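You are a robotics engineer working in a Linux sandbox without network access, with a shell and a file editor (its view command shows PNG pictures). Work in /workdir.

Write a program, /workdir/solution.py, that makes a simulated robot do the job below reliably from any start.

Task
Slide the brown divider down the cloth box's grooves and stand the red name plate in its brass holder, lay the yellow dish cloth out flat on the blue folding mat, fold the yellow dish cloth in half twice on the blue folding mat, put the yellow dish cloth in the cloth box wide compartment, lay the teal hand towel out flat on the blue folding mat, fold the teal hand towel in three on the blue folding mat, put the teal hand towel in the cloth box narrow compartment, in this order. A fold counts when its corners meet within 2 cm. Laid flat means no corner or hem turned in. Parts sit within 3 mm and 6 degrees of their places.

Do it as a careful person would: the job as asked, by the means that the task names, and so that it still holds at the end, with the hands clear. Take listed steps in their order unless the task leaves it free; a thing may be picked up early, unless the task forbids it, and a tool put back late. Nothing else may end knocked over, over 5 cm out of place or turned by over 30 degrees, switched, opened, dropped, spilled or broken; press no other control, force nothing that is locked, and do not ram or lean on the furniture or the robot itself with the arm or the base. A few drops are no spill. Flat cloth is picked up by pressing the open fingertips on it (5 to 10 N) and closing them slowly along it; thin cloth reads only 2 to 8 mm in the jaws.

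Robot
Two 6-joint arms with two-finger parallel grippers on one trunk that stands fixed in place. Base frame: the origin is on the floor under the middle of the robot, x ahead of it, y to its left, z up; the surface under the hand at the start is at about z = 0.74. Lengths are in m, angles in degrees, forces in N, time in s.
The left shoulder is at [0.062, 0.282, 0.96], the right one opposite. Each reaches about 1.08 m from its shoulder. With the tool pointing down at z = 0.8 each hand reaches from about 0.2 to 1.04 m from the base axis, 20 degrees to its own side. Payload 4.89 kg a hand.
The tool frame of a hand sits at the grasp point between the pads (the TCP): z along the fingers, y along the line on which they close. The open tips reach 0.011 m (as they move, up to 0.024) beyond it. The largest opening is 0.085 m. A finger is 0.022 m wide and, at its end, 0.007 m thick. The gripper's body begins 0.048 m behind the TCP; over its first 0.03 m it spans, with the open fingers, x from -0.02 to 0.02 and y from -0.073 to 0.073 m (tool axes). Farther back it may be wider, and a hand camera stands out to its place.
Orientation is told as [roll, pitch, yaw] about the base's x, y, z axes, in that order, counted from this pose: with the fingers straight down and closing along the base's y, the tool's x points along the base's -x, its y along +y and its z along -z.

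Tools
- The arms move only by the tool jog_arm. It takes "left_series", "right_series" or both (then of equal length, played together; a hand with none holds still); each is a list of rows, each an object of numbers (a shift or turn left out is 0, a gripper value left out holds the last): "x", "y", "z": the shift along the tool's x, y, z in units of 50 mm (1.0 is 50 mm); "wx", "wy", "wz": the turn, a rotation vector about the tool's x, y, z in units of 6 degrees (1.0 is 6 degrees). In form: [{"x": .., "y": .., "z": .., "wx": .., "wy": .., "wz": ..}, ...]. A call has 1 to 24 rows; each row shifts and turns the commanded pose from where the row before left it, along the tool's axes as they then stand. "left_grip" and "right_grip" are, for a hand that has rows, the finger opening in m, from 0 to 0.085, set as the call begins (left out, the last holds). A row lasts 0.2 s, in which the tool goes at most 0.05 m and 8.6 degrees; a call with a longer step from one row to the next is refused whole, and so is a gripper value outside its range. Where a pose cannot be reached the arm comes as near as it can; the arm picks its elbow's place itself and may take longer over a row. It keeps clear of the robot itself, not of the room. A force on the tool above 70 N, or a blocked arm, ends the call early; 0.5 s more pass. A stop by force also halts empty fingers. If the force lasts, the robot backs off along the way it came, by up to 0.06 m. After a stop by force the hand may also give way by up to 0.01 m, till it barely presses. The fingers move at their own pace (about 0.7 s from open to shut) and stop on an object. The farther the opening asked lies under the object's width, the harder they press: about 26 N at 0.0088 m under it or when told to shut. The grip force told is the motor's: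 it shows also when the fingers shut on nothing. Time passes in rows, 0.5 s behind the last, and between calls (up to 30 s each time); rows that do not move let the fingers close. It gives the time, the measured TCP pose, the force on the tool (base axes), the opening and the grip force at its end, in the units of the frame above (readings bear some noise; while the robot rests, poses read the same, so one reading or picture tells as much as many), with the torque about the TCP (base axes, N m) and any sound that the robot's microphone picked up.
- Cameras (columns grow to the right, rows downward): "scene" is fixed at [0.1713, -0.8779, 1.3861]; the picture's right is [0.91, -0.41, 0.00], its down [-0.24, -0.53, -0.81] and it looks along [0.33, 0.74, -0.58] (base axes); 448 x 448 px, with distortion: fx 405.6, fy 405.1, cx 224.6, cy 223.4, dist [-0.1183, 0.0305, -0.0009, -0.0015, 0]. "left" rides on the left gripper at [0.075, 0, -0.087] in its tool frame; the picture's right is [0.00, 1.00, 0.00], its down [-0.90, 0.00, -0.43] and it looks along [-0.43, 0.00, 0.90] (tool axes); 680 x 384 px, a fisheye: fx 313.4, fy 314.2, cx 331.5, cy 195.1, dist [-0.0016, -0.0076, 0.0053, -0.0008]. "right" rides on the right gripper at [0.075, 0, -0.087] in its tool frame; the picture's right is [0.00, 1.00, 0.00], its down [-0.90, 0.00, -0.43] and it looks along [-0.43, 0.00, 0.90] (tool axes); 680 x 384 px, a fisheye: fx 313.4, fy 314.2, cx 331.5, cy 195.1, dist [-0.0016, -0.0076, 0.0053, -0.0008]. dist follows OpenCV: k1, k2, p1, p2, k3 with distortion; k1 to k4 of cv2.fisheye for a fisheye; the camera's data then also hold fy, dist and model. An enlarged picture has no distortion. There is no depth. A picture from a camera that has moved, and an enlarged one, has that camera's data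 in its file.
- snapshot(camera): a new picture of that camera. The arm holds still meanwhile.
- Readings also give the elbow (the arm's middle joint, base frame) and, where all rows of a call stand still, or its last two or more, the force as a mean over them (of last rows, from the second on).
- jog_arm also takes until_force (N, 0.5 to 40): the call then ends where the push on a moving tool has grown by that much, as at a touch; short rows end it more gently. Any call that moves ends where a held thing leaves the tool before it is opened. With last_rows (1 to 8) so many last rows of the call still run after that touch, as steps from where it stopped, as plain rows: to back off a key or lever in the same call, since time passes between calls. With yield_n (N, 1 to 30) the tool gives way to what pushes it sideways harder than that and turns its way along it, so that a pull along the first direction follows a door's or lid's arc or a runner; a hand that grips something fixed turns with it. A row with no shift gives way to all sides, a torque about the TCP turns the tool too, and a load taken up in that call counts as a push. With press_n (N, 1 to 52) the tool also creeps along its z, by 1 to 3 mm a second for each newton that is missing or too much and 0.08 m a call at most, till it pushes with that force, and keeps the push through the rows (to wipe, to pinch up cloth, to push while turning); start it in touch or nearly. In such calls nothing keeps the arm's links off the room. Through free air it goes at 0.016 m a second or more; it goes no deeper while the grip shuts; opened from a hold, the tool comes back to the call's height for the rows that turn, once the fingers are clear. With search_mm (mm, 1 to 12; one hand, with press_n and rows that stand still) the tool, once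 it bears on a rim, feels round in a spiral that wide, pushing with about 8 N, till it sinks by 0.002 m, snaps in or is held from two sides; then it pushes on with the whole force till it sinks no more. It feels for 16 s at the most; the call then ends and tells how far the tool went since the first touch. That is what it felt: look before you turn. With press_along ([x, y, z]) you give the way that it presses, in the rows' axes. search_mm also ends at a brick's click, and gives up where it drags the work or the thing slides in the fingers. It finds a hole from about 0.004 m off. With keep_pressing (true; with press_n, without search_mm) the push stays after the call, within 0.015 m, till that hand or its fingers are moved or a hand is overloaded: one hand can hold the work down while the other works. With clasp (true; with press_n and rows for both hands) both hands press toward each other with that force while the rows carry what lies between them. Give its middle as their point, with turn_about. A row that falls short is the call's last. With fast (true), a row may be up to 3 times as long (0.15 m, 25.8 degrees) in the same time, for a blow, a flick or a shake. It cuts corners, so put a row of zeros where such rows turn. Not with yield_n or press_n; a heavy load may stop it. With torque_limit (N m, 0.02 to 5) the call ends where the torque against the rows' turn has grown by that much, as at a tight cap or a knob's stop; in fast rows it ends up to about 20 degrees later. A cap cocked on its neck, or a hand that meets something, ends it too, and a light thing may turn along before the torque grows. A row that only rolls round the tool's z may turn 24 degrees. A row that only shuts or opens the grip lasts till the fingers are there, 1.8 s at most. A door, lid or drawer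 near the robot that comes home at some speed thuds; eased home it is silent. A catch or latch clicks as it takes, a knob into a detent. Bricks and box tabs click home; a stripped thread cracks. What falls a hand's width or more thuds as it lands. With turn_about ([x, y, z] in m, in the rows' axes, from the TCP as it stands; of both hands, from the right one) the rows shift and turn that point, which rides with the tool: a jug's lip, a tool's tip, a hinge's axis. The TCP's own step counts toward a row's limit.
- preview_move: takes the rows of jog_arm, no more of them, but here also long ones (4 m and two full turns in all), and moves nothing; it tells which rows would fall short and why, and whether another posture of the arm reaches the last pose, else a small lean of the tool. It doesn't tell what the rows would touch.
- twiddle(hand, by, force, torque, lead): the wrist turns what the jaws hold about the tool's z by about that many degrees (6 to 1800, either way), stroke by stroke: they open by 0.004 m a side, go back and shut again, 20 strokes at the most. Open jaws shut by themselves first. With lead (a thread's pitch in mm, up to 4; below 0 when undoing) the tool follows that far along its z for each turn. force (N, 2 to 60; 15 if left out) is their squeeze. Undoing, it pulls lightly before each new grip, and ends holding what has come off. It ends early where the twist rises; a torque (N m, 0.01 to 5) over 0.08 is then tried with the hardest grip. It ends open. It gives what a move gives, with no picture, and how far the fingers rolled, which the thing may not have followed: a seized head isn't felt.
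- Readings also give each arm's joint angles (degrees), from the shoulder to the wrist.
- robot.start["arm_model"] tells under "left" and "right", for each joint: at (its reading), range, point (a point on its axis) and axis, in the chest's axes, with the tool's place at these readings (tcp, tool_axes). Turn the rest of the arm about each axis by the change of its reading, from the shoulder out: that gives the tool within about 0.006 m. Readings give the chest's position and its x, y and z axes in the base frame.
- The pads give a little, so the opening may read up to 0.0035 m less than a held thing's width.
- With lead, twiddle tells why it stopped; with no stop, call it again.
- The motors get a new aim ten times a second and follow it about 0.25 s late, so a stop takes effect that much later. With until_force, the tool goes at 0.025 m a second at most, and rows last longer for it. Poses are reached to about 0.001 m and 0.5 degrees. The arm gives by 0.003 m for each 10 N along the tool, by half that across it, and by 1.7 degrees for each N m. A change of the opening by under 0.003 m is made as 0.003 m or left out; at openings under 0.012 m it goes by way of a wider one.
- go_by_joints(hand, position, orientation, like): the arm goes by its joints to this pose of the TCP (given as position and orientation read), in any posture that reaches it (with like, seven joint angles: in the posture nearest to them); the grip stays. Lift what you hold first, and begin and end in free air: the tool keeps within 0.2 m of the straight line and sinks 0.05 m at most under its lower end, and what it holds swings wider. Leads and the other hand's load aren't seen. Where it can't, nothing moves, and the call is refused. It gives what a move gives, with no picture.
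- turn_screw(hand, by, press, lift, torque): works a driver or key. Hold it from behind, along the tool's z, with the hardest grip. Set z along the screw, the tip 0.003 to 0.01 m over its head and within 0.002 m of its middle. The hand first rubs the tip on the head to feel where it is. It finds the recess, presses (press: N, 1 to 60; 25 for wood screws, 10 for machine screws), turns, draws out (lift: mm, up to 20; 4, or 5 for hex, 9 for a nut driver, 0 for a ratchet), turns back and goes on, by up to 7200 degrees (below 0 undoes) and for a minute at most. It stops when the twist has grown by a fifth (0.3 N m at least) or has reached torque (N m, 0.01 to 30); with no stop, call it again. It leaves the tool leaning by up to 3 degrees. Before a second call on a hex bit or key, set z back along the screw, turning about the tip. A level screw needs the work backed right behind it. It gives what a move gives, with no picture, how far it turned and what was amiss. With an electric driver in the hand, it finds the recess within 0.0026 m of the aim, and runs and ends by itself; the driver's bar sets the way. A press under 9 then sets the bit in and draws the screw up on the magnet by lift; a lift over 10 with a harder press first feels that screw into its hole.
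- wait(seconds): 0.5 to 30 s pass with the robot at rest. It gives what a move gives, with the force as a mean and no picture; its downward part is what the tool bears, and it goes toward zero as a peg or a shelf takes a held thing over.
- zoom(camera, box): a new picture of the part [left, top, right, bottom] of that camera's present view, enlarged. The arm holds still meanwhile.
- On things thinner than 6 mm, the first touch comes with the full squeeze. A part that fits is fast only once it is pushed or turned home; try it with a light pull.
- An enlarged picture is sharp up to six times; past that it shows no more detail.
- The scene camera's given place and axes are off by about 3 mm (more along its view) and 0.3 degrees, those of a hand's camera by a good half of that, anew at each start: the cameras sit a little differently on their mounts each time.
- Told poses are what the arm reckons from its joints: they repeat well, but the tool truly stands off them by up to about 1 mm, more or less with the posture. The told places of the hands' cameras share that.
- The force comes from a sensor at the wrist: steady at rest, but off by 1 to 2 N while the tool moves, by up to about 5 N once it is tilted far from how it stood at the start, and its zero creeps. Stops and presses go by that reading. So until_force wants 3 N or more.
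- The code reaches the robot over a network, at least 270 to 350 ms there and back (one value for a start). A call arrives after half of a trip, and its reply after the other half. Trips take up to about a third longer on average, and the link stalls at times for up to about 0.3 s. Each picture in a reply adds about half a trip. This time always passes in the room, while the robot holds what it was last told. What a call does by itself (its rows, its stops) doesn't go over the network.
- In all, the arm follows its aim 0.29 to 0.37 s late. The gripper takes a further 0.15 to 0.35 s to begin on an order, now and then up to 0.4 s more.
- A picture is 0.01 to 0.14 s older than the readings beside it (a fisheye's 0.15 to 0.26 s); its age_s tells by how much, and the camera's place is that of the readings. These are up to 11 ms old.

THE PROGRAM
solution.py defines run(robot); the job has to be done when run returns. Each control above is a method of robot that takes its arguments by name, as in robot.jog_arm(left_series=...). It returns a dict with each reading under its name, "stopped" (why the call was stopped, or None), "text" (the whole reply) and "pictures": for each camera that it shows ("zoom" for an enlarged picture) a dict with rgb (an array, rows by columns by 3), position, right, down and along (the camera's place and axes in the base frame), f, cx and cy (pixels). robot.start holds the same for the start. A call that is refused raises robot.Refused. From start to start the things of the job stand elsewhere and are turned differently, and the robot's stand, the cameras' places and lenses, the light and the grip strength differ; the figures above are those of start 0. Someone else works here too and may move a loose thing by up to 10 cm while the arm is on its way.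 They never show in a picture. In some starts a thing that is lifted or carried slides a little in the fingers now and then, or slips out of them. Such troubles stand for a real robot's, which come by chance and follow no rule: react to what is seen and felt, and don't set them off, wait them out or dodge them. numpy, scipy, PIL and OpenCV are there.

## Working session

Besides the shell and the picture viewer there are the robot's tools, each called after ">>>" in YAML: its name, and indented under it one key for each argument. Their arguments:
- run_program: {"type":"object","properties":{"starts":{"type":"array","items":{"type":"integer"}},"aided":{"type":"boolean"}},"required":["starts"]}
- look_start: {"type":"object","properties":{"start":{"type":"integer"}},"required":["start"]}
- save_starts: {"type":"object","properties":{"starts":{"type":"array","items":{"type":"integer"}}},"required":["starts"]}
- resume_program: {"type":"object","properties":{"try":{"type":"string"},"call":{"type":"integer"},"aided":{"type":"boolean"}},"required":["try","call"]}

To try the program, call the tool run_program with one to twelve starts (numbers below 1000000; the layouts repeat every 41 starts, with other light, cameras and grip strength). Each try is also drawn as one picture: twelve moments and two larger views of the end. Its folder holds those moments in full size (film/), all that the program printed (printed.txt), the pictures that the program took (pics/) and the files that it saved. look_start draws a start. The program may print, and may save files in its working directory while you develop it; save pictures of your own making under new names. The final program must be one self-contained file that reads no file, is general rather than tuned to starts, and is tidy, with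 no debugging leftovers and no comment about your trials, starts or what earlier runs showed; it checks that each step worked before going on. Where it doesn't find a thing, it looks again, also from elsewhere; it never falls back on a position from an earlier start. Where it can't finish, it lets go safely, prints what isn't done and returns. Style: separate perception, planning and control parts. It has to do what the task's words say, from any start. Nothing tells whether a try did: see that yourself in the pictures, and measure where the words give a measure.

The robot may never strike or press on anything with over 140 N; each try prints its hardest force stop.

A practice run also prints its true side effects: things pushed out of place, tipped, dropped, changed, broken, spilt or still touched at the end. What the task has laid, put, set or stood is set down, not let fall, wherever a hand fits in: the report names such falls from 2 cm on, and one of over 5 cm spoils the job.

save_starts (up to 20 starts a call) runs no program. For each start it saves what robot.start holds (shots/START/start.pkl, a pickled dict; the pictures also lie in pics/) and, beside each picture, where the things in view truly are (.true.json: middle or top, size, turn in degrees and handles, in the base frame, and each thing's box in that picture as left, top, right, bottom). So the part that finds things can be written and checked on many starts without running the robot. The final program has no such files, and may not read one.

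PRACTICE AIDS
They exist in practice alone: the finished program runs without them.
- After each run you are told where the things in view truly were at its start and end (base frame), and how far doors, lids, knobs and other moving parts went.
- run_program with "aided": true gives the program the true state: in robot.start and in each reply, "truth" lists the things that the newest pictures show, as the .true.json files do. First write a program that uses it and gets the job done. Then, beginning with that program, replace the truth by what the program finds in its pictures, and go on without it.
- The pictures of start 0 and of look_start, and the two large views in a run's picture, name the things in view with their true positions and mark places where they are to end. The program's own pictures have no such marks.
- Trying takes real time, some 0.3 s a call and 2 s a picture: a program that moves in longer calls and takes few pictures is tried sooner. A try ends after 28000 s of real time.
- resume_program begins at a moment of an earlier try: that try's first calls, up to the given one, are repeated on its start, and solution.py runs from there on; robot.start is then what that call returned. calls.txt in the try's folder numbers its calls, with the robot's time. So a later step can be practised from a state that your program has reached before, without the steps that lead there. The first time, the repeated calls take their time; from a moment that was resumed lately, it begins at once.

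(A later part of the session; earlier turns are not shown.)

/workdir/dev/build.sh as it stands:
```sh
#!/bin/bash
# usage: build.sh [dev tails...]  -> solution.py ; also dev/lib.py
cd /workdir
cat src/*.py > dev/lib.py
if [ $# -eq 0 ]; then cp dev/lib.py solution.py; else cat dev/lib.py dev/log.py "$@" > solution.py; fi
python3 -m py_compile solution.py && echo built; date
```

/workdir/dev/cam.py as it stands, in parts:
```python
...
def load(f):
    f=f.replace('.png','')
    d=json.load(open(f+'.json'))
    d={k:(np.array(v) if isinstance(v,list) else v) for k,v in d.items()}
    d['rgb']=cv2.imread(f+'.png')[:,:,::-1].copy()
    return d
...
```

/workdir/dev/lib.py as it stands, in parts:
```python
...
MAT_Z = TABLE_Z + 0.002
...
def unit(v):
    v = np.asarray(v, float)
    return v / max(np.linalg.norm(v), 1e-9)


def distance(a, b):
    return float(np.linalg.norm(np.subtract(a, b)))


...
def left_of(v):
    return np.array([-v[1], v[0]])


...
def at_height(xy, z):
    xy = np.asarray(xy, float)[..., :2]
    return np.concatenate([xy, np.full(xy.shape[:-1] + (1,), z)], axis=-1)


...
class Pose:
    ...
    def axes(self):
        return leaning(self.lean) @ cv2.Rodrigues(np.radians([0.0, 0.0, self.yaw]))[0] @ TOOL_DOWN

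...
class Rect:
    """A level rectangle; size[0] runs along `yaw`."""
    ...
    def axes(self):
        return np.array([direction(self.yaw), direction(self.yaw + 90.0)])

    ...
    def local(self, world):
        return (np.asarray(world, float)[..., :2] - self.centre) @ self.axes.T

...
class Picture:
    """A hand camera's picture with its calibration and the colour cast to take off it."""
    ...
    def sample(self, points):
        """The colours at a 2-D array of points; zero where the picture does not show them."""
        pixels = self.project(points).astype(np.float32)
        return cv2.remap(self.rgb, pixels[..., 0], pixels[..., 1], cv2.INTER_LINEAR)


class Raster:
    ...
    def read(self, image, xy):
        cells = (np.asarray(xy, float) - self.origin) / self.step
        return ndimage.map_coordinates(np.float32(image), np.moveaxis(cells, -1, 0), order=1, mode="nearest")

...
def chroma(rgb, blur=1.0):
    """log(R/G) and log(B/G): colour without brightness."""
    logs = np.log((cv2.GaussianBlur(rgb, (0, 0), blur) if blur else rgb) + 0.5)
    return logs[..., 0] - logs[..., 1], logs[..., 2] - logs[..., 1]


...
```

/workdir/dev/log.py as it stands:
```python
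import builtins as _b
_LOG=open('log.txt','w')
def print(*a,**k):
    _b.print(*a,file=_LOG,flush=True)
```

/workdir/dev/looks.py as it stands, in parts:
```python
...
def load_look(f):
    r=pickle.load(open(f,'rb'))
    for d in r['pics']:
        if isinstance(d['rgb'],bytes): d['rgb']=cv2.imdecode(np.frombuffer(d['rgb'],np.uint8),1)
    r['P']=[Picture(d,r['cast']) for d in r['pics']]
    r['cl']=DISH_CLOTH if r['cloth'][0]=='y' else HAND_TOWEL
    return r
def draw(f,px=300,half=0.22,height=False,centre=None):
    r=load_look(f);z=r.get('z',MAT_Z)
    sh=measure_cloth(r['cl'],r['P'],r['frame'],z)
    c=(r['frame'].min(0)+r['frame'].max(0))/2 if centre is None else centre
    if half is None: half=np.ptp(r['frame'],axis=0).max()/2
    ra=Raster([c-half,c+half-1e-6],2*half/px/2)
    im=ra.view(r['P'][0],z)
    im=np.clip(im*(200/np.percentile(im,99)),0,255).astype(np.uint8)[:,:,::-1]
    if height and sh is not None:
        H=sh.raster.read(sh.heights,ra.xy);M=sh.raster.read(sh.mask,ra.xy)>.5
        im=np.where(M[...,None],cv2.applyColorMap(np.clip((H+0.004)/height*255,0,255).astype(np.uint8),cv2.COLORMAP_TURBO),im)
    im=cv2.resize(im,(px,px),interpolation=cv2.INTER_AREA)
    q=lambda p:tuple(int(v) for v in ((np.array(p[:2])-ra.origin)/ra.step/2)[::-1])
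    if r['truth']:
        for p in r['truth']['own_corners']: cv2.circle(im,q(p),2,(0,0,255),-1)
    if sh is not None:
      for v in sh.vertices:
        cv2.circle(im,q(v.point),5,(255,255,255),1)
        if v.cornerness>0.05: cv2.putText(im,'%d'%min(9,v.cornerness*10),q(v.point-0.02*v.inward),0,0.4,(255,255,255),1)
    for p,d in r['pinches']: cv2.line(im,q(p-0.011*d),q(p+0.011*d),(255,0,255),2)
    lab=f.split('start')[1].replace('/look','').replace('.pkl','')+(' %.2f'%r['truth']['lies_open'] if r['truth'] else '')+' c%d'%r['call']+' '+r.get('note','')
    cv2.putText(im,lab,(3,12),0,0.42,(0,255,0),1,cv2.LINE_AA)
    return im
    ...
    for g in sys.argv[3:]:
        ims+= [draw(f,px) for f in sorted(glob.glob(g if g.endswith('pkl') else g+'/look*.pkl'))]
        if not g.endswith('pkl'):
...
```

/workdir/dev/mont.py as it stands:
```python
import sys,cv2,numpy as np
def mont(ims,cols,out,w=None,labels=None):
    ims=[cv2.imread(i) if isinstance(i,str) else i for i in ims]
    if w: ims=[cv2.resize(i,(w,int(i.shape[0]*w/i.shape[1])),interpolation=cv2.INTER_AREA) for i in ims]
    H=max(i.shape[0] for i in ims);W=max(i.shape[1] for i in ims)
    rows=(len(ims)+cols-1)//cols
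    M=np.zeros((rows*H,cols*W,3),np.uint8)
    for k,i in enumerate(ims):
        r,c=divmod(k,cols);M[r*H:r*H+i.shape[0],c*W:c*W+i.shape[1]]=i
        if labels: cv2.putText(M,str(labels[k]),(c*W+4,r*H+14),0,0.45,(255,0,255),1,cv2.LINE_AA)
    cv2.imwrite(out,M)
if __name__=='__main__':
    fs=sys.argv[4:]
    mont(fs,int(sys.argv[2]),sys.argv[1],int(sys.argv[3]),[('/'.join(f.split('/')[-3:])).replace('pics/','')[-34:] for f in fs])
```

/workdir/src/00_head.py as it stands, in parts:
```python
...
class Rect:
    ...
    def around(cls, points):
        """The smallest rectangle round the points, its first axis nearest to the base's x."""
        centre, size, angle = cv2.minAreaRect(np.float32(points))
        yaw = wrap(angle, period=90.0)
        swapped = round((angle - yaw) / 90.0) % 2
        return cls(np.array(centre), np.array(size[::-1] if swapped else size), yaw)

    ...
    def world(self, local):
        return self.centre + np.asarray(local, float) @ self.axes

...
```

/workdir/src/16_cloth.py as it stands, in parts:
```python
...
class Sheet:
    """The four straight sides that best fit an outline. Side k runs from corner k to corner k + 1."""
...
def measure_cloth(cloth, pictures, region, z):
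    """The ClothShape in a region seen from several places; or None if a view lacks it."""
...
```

View /tmp/m.png

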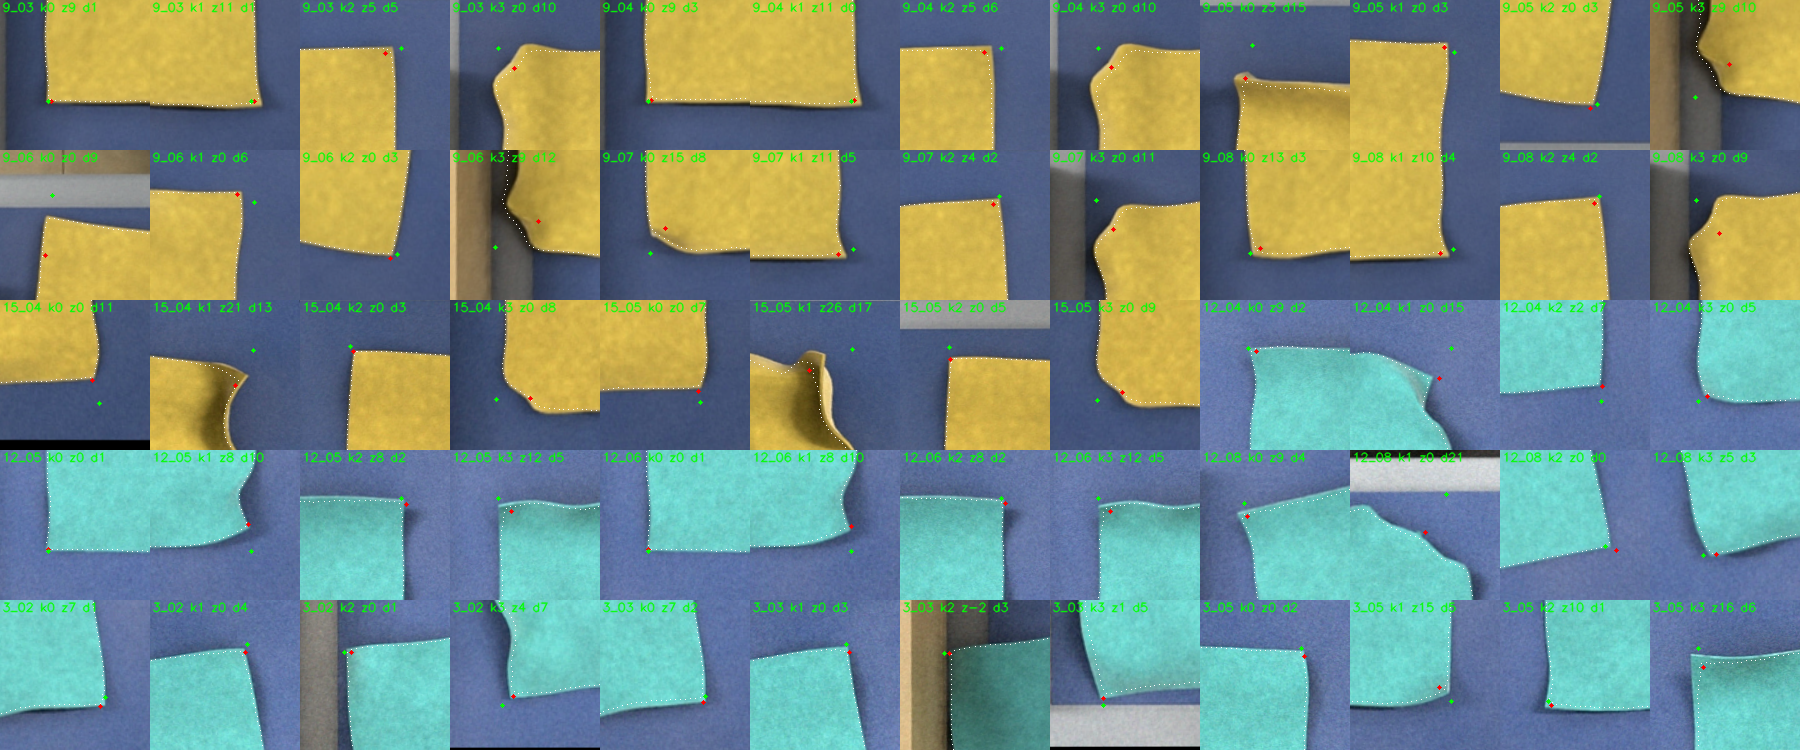

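```bash
cd /workdir && cat > dev/r0.py <<'E'
import sys,pickle;sys.path.insert(0,'/workdir/dev')
from lib import *
from mont import mont
ims=[]
for s in (0,2,9):
    R=pickle.load(open('runs/031_start%d/rigid.pkl'%s,'rb'))
    for d in [R['cal'][1],R['cal'][7],R['box'],R['holder'],R['rest']]:
        im=np.asarray(d['rgb'])[:,:,::-1];print(im.shape,round(d['f']),end=' ')
        k=380/im.shape[1];im=cv2.resize(im,None,fx=k,fy=k,interpolation=cv2.INTER_AREA);c=np.zeros((330,380,3),np.uint8);c[:im.shape[0]]=im[:330];ims.append(c)
    print()
print([ (t['name'],{k:v for k,v in t.items() if k not in('name',)}) for t in R['box']['truth'] if 'cloth box'==t['name']], [t for t in R['rest']['truth'] if 'divider' in t['name']])
mont(ims,5,'/tmp/m.png')
E
python3 dev/r0.py
```

```text
(384, 680, 3) 313 (384, 680, 3) 313 (680, 680, 3) 751 (680, 680, 3) 1246 (680, 680, 3) 314 
(384, 680, 3) 313 (384, 680, 3) 313 (680, 680, 3) 754 (680, 680, 3) 1241 (680, 680, 3) 313 
(384, 680, 3) 313 (384, 680, 3) 313 (680, 680, 3) 752 (680, 680, 3) 1240 (680, 680, 3) 312 
[('cloth box', {'centre': [0.585, -0.28, 0.758], 'size': [0.296, 0.327, 0.036], 'yaw': -90.0, 'tilt': 0, 'foot_top_z': [0.74, 0.776]})] [{'name': 'brown divider', 'centre': [0.821, 0.02, 0.768], 'size': [0.282, 0.006, 0.045], 'yaw': -111.0, 'tilt': 0, 'foot_top_z': [0.746, 0.791]}]
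```

View /tmp/m.png

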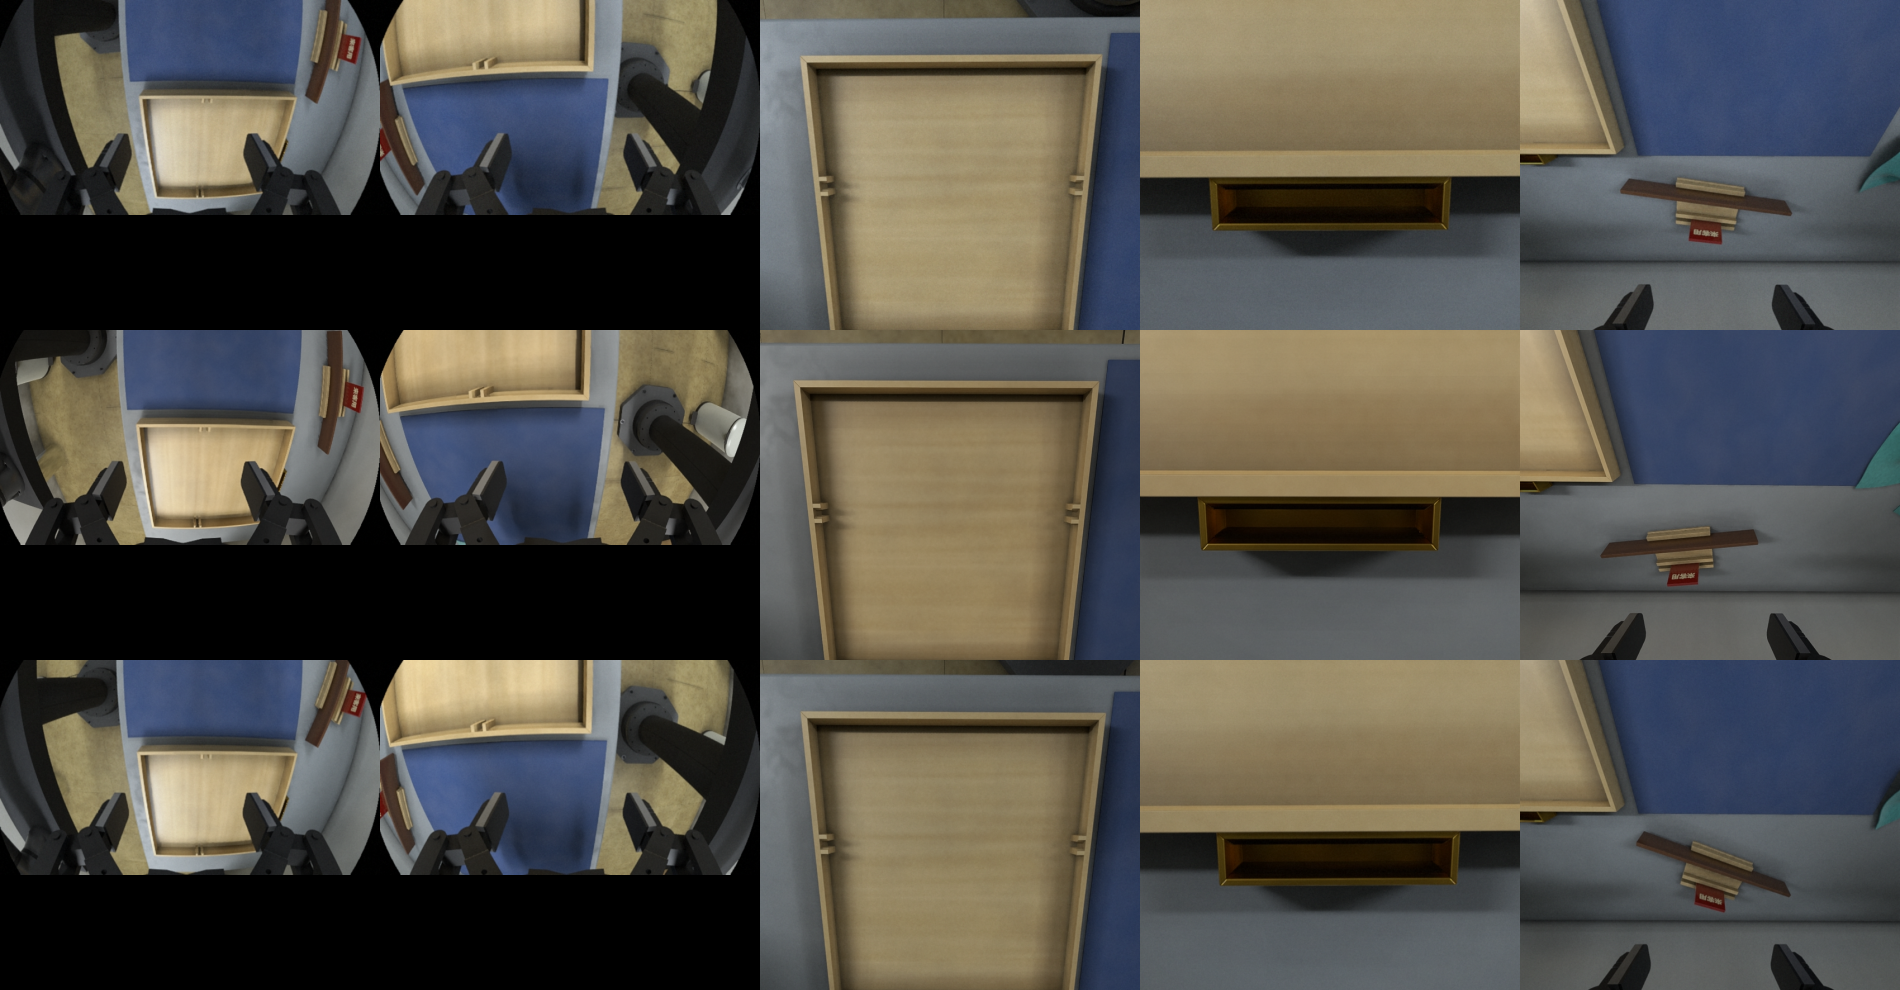

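```bash
cd /workdir && cat > src/11_edges.py <<'E'
def trace_edge(picture, points, outward, reach, is_inside):
    """Where an edge expected at the points truly runs: the points shifted along `outward`, the unseen left out."""
    offsets = np.linspace(-reach, reach, 41)
    colours = picture.sample(points[:, None] + offsets[:, None] * outward)
    inside = is_inside(*chroma(colours, 0))
    found = []
    for point, profile, flags in zip(points, colours, inside):
        steps = np.flatnonzero(flags[:-1] & ~flags[1:])
        steps = steps[(steps >= 7) & (steps <= 32)]
        if not len(steps) or profile.min() == 0.0:
            continue
        step = steps[np.argmin(np.abs(steps - 19.5))]
        window = profile[step - 7:step + 9]
        inner, outer = window[:3].mean(axis=0), window[-3:].mean(axis=0)
        if flags[step - 6:step].all() and not flags[step + 2:step + 9].any() and distance(inner, outer) > 12.0:
            share = np.clip((window[3:-3] - outer) @ (inner - outer) / distance(inner, outer) ** 2, 0.0, 1.0)
            found.append(point + np.interp(step - 4.5 + share.sum(), np.arange(41), offsets) * outward)
    return np.reshape(found, (-1, 3))


def trace_rect(picture, rect, z, reach, is_inside):
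    """Points on each of the four sides of a level rectangle that lies near `rect`."""
    corners = rect.corners()
    return [trace_edge(picture, at_height(np.linspace(start, end, 60)[3:-3], z),
                       at_height(-left_of(unit(end - start)), 0.0), reach, is_inside)
            for start, end in zip(corners, np.roll(corners, -1, axis=0))]


def side_errors(rect, sides):
    """How far traced points lie outside their sides of the rectangle."""
    return np.concatenate([sign * rect.local(points)[:, axis] - rect.size[axis] / 2
                           for points, (axis, sign) in zip(sides, ((1, -1), (0, 1), (1, 1), (0, -1)))])


def robust_fit(errors, count):
    """The parameters, of the order of millimetres and tenths of a degree, that make the errors small."""
    return least_squares(lambda p: 1000.0 * errors(p), np.zeros(count), loss="soft_l1", f_scale=0.2).x


def nudged(rect, p):
    return Rect(rect.centre + p[:2] / 1000.0, rect.size + p[3] / 1000.0, rect.yaw + p[2] / 10.0)


def fit_rect(picture, rect, z, reaches, is_inside):
    """The rectangle moved onto the edges in the picture; or None if too little of them shows."""
    for reach in reaches:
        sides = trace_rect(picture, rect, z, reach, is_inside)
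        if sorted(map(len, sides))[1] < 10:
            return None
        fitted = nudged(rect, robust_fit(lambda p: np.r_[side_errors(nudged(rect, p), sides), p[3] / 2000.0], 4))
        rect = replace(fitted, size=rect.size)
    return rect if np.median(np.abs(side_errors(fitted, sides))) < 0.0008 else None


E
cat > dev/r1.py <<'E'
import sys,pickle,time;sys.path.insert(0,'/workdir/dev')
from lib import *
def mounted(d,m):
    A=np.array([d['right'],d['down'],d['along']],float)
    B=cv2.Rodrigues(np.radians(m[3:]/10))[0]@A
    return {**d,'position':np.array(d['position'])+m[:3]@A/1000,'right':B[0],'down':B[1],'along':B[2]}
def is_wood(r,b): return (b<-0.13)&(r>0.04)
def calib(ds,mat):
    P=[Picture(d,d['cast']) for d in ds]
    T=[trace_rect(p,mat,MAT_Z,0.010,is_blue) for p in P]
    def err(q):
        out=[q[:6]/3000];rect=nudged(mat,q[6:])
        for p,sides in zip(P,T):
            d=mounted(p.data,q[:6]);B=np.array([d['right'],d['down'],d['along']]);e=d['position']
            rays=[(s-p.position)@p.axes.T@B for s in sides]
            rays=[r[np.linalg.norm(r[:,:2],axis=1)<-1.3*r[:,2]] for r in rays]
            out.append(side_errors(rect,[e+r*((MAT_Z-e[2])/r[:,2:]) for r in rays]))
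        return np.concatenate(out)
    q=robust_fit(err,10);return q,nudged(mat,q[6:]),np.median(abs(err(q)))*1e3,len(err(q))
if __name__=='__main__':
  for s in (0,1,7,3,2,5,9,8,10,12,15,16):
    R=pickle.load(open('runs/031_start%d/rigid.pkl'%s,'rb'))
    mt=[np.array(t['centre'][:2]) if 'centre' in t else np.array(t['top'][:2]) for d in R['cal'] for t in d['truth'] if 'mat' in t['name']][0]
    mat=Rect(R['mat'][0],np.array([.35,.37]),R['mat'][2]);bt=mt+[0.0075,-0.35]
    line='%2d '%s
    for sel in (None,[1,3,5,7,9,11],[1,3,5],[1,5,7,11]):
        q=np.zeros(10)
        if sel: q,m2,res,n=calib([R['cal'][k] for k in sel],mat)
        b=fit_rect(Picture(mounted(R['box'],q[:6]),R['box']['cast']),Rect(bt+0.002,np.array([.312,.296]),0.3),0.776,(0.012,0.006),is_wood)
        line+=' | '+('box %5.1f %5.1f %5.2f'%(*(b.centre-bt)*1e3,b.yaw) if b else 'none')
        if sel and len(sel)==6: line+=' mat %4.1f %4.1f res %.2f n%d q %s'%(*(m2.centre-mt)*1e3,res,n,q[[0,1,2,3,4,5,9]].round(1))
    print(line)
E
dev/build.sh >/dev/null; python3 dev/r1.py
```

```text
Traceback (most recent call last):
  File "/workdir/dev/r1.py", line 28, in <module>
    if sel: q,m2,res,n=calib([R['cal'][k] for k in sel],mat)
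                       ~~~~~^^^^^^^^^^^^^^^^^^^^^^^^^^^^^^^^
  File "/workdir/dev/r1.py", line 19, in calib
    q=robust_fit(err,10);return q,nudged(mat,q[6:]),np.median(abs(err(q)))*1e3,len(err(q))
  File "/workdir/dev/lib.py", line 296, in robust_fit
    return least_squares(lambda p: 1000.0 * errors(p), np.zeros(count), loss="soft_l1", f_scale=0.2).x
           ~~~~~~~~~~~~~^^^^^^^^^^^^^^^^^^^^^^^^^^^^^^^^^^^^^^^^^^^^^^^^^^^^^^^^^^^^^^^^^^^^^^^^^^^^
ValueError: could not broadcast input array from shape (663,) into shape (662,)
```

```bash
cd /workdir && python3 - <<'E'
s=open('dev/r1.py').read()
s=s.replace("            rays=[r[np.linalg.norm(r[:,:2],axis=1)<-1.3*r[:,2]] for r in rays]\n","")
s=s.replace("    def err(q):","    T=[[s[np.linalg.norm((s-p.position)[:,:2],axis=1)<1.3*(p.position[2]-MAT_Z)] for s in sides] for p,sides in zip(P,T)]\n    def err(q):")
open('dev/r1.py','w').write(s)
E
python3 dev/r1.py 2>&1 | tail -14
```

```text
 0  | box   0.7   2.5 -0.04 | box   1.4   0.5  0.24 mat  0.7  1.4 res 0.15 n662 q [-1.7 -0.  -3.7  1.7 -0.3  2.9  1.6] | box   1.5   0.4 -0.05 | box   1.3   0.5  0.32
 1  | box  -0.0   0.8  0.09 | box   1.1   1.6  0.14 mat  0.1  1.9 res 0.13 n659 q [-0.6  0.4 -4.2  1.8 -1.6 -0.1  1.8] | box   1.1   1.6  0.11 | box   1.3   1.7  0.15
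 7  | box  -0.4  -1.1  0.19 | box   1.2  -0.5  0.24 mat -0.2  0.4 res 0.16 n659 q [-0.   1.6 -4.5  1.1 -0.7  0.3  2.6] | box   1.2  -0.6  0.18 | box   2.0  -0.3  0.33
 3  | box  -2.0  -0.9  0.11 | box   0.0   0.7  0.11 mat -0.7  0.4 res 0.15 n658 q [ 0.7  0.9 -1.   1.6 -0.9 -0.3  0.2] | box   0.1   0.7  0.12 | box   0.3   0.9  0.20
 2  | box  -3.1  -2.0 -0.23 | box  -0.0   0.8 -0.04 mat -0.3  0.5 res 0.12 n613 q [ 1.2  2.4  0.5  0.7 -2.1  1.3 -0.5] | box   0.0   0.7 -0.22 | box   0.1   0.9  0.12
 5  | box  -1.6   2.0  0.00 | box   0.4   1.8 -0.10 mat  0.7  2.0 res 0.16 n581 q [ 0.6  2.2 -1.3  0.2  1.1 -0.8  2.3] | box   0.4   1.8 -0.01 | box   0.9   2.1 -0.04
 9  | box  -2.2  -0.5 -0.05 | box   0.4  -0.4  0.16 mat -0.3 -0.7 res 0.15 n657 q [-0.2  1.1 -0.5  1.7 -0.8  1.9  0.2] | box   0.5  -0.5 -0.06 | box   0.8  -0.3  0.13
 8  | box  -0.5  -1.7  0.04 | box   0.2  -0.6  0.21 mat -0.7 -0.4 res 0.16 n657 q [ 0.4  0.9 -1.7  0.3 -1.3  1.5  1.2] | box   0.3  -0.6  0.03 | box   0.6  -0.2  0.33
10  | box   1.1   1.6  0.08 | box   1.4   2.8  0.29 mat -0.2  2.5 res 0.20 n665 q [ 0.9  0.3 -0.7  0.1 -0.8  1.9 -0.7] | box   1.4   2.7  0.09 | box   1.7   3.1  0.47
12  | box  -1.0  -1.5  0.19 | box   1.5   0.0  0.12 mat  0.7 -0.0 res 0.19 n610 q [ 1.9  2.2 -5.1  1.6  0.5 -0.5  1.4] | box   1.6   0.0  0.19 | box   1.9  -0.0  0.13
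15  | box  -2.2  -2.3 -0.10 | box  -1.4  -1.6 -0.03 mat -1.1 -2.8 res 0.16 n659 q [ 0.5  1.   1.3 -0.6 -0.4  0.6 -1.7] | box  -1.5  -1.6 -0.10 | box  -0.8  -1.3  0.15
16  | box   1.6  -1.1  0.33 | box   1.5   0.2  0.29 mat  0.4  1.0 res 0.13 n660 q [ 0.3  1.6 -3.  -1.  -1.  -0.6  1.7] | box   1.6   0.3  0.34 | box   1.6   0.4  0.31
```

```bash
cd /workdir && cat > dev/pleats.py <<'E'
import sys;sys.path.insert(0,'/workdir/dev')
from looks import *
for d in sys.argv[1:]:
    prev=''
    for f in sorted(glob.glob(d+'/look*.pkl')):
        r=pickle.load(open(f,'rb'));p=prev;prev=r['note']
        if r['cloth'][0]!='t' or not ('pleat' in p or 'stow' in p or 'dab' in p) or not r['truth']: continue
        r=load_look(f);sh=measure_cloth(r['cl'],r['P'],r['frame'],r['z']);s=Sheet(sh.outline)
        c=np.array(r['truth']['own_corners']);b=Rect.around(s.corners);L=b.local(c);Q=b.local(s.corners)
        if b.size[1]<0.22: continue
        o=np.argsort(L[:,0]);e=[]
        for k in o:
            q=Q[np.linalg.norm(Q-L[k],axis=1).argmin()];e.append('%3.0f,%3.0f z%2.0f'%(*((abs(q)-abs(L[k]))*1e3),(c[k,2]-r['z'])*1e3))
        print(f.split('start')[1].replace('/look','')[:-4],p[:5],(s.lengths*1e3).round(),' | '.join(e))
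E
python3 dev/pleats.py runs/031_start{1,3,5,12,16}
cat > dev/r2.py <<'E'
import sys,pickle;sys.path.insert(0,'/workdir/dev')
from r1 import *
for s in (0,1,7,3,2,5,9,8,10,12,15,16):
    R=pickle.load(open('runs/031_start%d/rigid.pkl'%s,'rb'))
    mat=Rect(R['mat'][0],np.array([.35,.37]),R['mat'][2])
    ms=[calib([R['cal'][k] for k in sel],mat) for sel in ([0,2,4],[1,3,5])]
    P=Picture(mounted(R['holder'],ms[1][0][:6]),R['holder']['cast'])
    b=fit_rect(Picture(mounted(R['box'],ms[1][0][:6]),R['box']['cast']),Rect(mat.centre+[0.0075,-0.35],np.array([.312,.296]),0.0),0.776,(0.012,0.006),is_wood)
    xs=np.arange(0.14,0.185,0.00025);prof=P.sample(at_height(b.world(np.stack(np.meshgrid(xs,np.linspace(-.02,.02,20)),-1)),0.776)).mean(0).sum(1)
    g=abs(np.gradient(np.log(prof)));pk=[round(xs[i]*1e3,1) for i in range(2,len(g)-2) if g[i]==g[i-2:i+3].max() and g[i]>0.04]
    print(s,((ms[0][1].centre-ms[1][1].centre)*1e3).round(1),round(ms[0][1].yaw-ms[1][1].yaw,2),ms[0][3],*pk)
E
python3 dev/r2.py
```

```text
1_03 pleat [ 81. 241.  78. 251.]   1,  3 z 1 |   3, -1 z 1 |  13,  1 z22 |   8, -3 z19
1_05 dab  [107. 221.  71. 154.]   0, 30 z 1 |  16, 13 z 1 |  39, 23 z 1 |  21,-14 z 8
3_06 pleat [ 78. 244.  78. 249.]   1,  6 z 5 |  10, -1 z 1 |   9, -0 z22 |   2,  7 z27
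3_07 stow  [ 88. 242.  71. 243.]  19, 14 z 1 |  27, -4 z 1 |  26, -1 z31 |   7, 11 z29
3_08 dab  [ 91. 244.  72. 244.]  19, 13 z 1 |  22, -4 z 1 |  21,  1 z23 |   5, 11 z23
5_03 pleat [ 78. 246.  80. 247.]   5,  3 z 1 |   3, -4 z 1 |  11,  1 z22 |   9,  4 z17
12_09 pleat [ 77. 246.  78. 248.]   0,  2 z 1 |   9,  6 z10 |   9,  6 z22 |   6, -3 z19
16_03 pleat [ 79. 242.  80. 251.]   1,  5 z 1 |   4, -2 z 1 |  17, -2 z21 |   7,  1 z19
16_04 stow  [ 81. 235.  66. 248.]  26, 19 z 1 |  27, -2 z 6 |  19,  4 z42 |  14, -5 z18
16_05 dab  [ 78. 236.  73. 252.]  20,  1 z 2 |  26, 20 z 1 |  19,  4 z30 |  11, -1 z19
0 [-5.8 12.9] 0.1 406 148.8 155.8 157.5 159.0 163.8 165.3 166.0 167.0 168.3 170.5 174.5 177.8
1 [-2.   6.6] -0.17 401 148.0 155.3 157.0 158.5 163.0 164.5 165.3 166.5 167.8 170.0 177.0
7 [-1.2  4. ] -0.42 418 148.0 155.3 157.0 158.5 163.3 164.5 165.3 166.5 168.0 170.3 177.3
3 [2.2 0.6] -0.11 424 149.3 155.8 157.8 159.3 164.3 165.3 166.0 167.3 168.5 170.8 178.3
2 [-1.7  0.1] 0.01 386 149.0 156.0 157.0 157.8 159.3 164.3 165.5 166.3 168.8 171.0 178.3
5 [ 1.7 -1.3] 0.03 424 149.3 155.8 156.8 157.8 159.3 164.5 166.0 167.3 168.5 171.0 178.8
9 [-0.2  7.1] -0.11 424 149.5 156.3 157.3 158.3 159.5 164.3 166.0 167.5 168.5 170.8 177.8
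8 [3.  4.1] -0.02 365 149.3 156.3 158.0 159.3 163.8 165.3 166.0 167.3 168.5 170.8 177.5
10 [0.6 0.9] -0.03 423 149.3 156.0 158.0 159.5 164.3 165.3 166.0 167.5 168.8 171.0 178.5
12 [-0.3  3.7] -0.29 405 149.0 155.8 157.8 159.0 164.0 165.3 166.0 168.3 170.5 174.0 178.0
15 [0.1 4. ] 0.25 424 150.0 157.0 158.0 159.0 160.5 165.3 166.8 167.5 170.0 172.3 179.5
16 [0.4 1.6] -0.44 394 149.5 155.8 156.8 157.8 159.3 164.5 166.0 167.0 168.5 170.8 178.5
```

```bash
cd /workdir && sed -i 's|out=\[q\[:6\]/3000\];rect=nudged(mat,q\[6:\])|out=[q[:6]/3000];rect=nudged(mat,np.r_[q[6:9],0])|; s|q=robust_fit(err,10);|q=np.r_[robust_fit(err,9),0];|' dev/r1.py && sed -i 's|ms\[0\]\[3\],\*pk)|ms[0][0][:6].round(1),round(ms[0][2],2),ms[1][0][:6].round(1),round(ms[1][2],2),*pk[:2])|' dev/r2.py && python3 dev/r2.py; sed -i 's|(\[0,2,4\],\[1,3,5\])|([0,2,4,6,8,10],[1,3,5,7,9,11])|' dev/r2.py; python3 dev/r2.py
```

```text
0 [-1.4 -0.3] 0.13 [-0.2  2.3 -5.3  1.7 -0.2  0.2] 0.21 [-1.2 -0.5 -2.3  1.9  1.   0.1] 0.14 148.5 155.5
1 [ 0.1 -1.3] -0.17 [ 2.6  1.7 -0.6 -0.1  0.6 -0.1] 0.14 [-0.5  0.2 -2.6  1.6 -1.4 -0.4] 0.13 147.8 155.3
7 [-0.2  0. ] -0.41 [0.4 0.5 1.7 0.4 1.3 0.2] 0.14 [ 0.3  1.7 -2.2  0.4 -0.2 -0.1] 0.18 148.0 155.3
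3 [ 2.  -0.9] -0.11 [-0.1 -0.1 -1.2  0.7 -0.8 -0.3] 0.14 [ 1.1  1.1 -0.9  1.3 -0.5 -0.1] 0.16 149.0 155.5
2 [-1.3 -1. ] 0.01 [-0.2  1.8 -1.3  0.   2.3  0.2] 0.14 [ 1.8  2.5  0.   0.7 -0.9 -0.2] 0.14 149.0 156.0
5 [ 1.6 -0.7] 0.03 [ 1.9  1.2 -0.9  0.9  0.2  0.2] 0.17 [ 0.9  2.3  0.7 -0.4  1.2  0.3] 0.12 149.3 155.8
9 [-1.  1.] -0.09 [ 1.3  0.3 -2.   2.8  1.2  0.3] 0.13 [ 0.3  1.2 -0.4  1.5  0.5  0.1] 0.16 149.0 156.0
8 [1.6 0.8] -0.02 [1.1 0.5 0.6 3.5 0.3 0.3] 0.12 [ 1.2  0.7 -0.7  0.2  0.1  0.1] 0.14 148.5 155.8
10 [ 0.4 -1.5] -0.02 [ 1.6  2.  -1.4  1.5  0.5  0.4] 0.13 [ 1.8  0.5 -1.5  0.1  0.7  0.3] 0.2 149.0 156.0
12 [-0.2 -0.4] -0.28 [0.2 1.4 1.3 0.2 0.5 0.2] 0.11 [ 2.3  2.4 -4.   1.2  0.9  0.2] 0.17 148.5 155.5
15 [0.4 2.8] 0.25 [ 0.3  1.2 -2.4  1.3 -0.6 -0.2] 0.13 [ 1.1  1.4 -0.3 -0.7  0.5  0.2] 0.15 150.0 157.0
16 [-0.  -0.5] -0.43 [ 1.4  0.9 -1.2 -1.7  0.1 -0.2] 0.12 [ 0.4  1.2 -1.5 -1.  -1.  -0.2] 0.14 149.0 155.5
0 [-1.5 -0.9] -0.48 [ 0.4  1.8 -5.3  2.6  1.5 -2.8] 0.12 [-1.7 -0.  -2.2  1.2 -0.2  2.6] 0.15 148.8 156.0
1 [-0.5 -1.6] -0.38 [ 2.7  1.  -0.5  0.8  1.5 -1.8] 0.16 [-0.6  0.4 -2.5  1.3 -1.5 -0.4] 0.14 148.0 155.3
7 [-0.3 -0.1] -0.55 [ 0.5  0.4  1.6  0.6  1.8 -1.1] 0.14 [-0.1  1.6 -2.   0.5 -0.7 -0.1] 0.22 148.0 155.0
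3 [ 0.9 -1.2] -0.43 [ 0.5 -0.1 -1.1  0.7  0.9 -3.6] 0.13 [ 0.7  0.9 -0.8  1.5 -0.9 -0.3] 0.15 149.0 155.5
2 [-1.2 -1.4] -0.34 [-0.4  1.8 -1.3  0.1  2.5 -1.4] 0.13 [ 1.2  2.4  0.1  0.9 -2.2  1.4] 0.12 149.0 155.8
5 [ 0.7 -0.7] -0.11 [ 2.   0.6 -0.8  1.6  1.  -1.7] 0.27 [ 0.5  2.   0.9 -0.3  0.9 -0.6] 0.16 149.3 155.8
9 [-0.2  0.8] -0.3 [ 0.7  0.6 -2.1  2.5  0.6  0.2] 0.17 [-0.2  1.1 -0.3  1.6 -0.8  1.9] 0.15 148.8 156.0
8 [0.2 0.1] -0.79 [ 1.8  1.2  0.7  2.5  3.  -5.8] 0.12 [ 0.4  0.9 -0.6 -0.1 -1.2  1.3] 0.18 148.8 156.0
10 [ 1.1 -1.7] -0.21 [ 1.2  2.4 -1.4  0.9  0.1  0.3] 0.14 [ 0.9  0.3 -1.4  0.3 -0.9  2.1] 0.2 149.0 155.8
12 [-1.3 -0.6] -0.48 [ 0.7  1.2  1.4  0.5  2.1 -2.7] 0.13 [ 1.8  2.2 -3.8  1.2  0.6 -0.8] 0.21 148.5 155.5
15 [-0.2  2.4] -0.16 [ 0.6  0.9 -2.4  1.7  0.7 -2.9] 0.13 [ 0.5  1.1 -0.3 -0.1 -0.4  0.9] 0.18 149.8 156.8
16 [-0.9 -0.7] -0.59 [ 1.4  0.9 -1.2 -1.6  0.8 -2.6] 0.11 [ 0.3  1.6 -1.4 -1.5 -0.9 -0.9] 0.14 149.5 155.8
```

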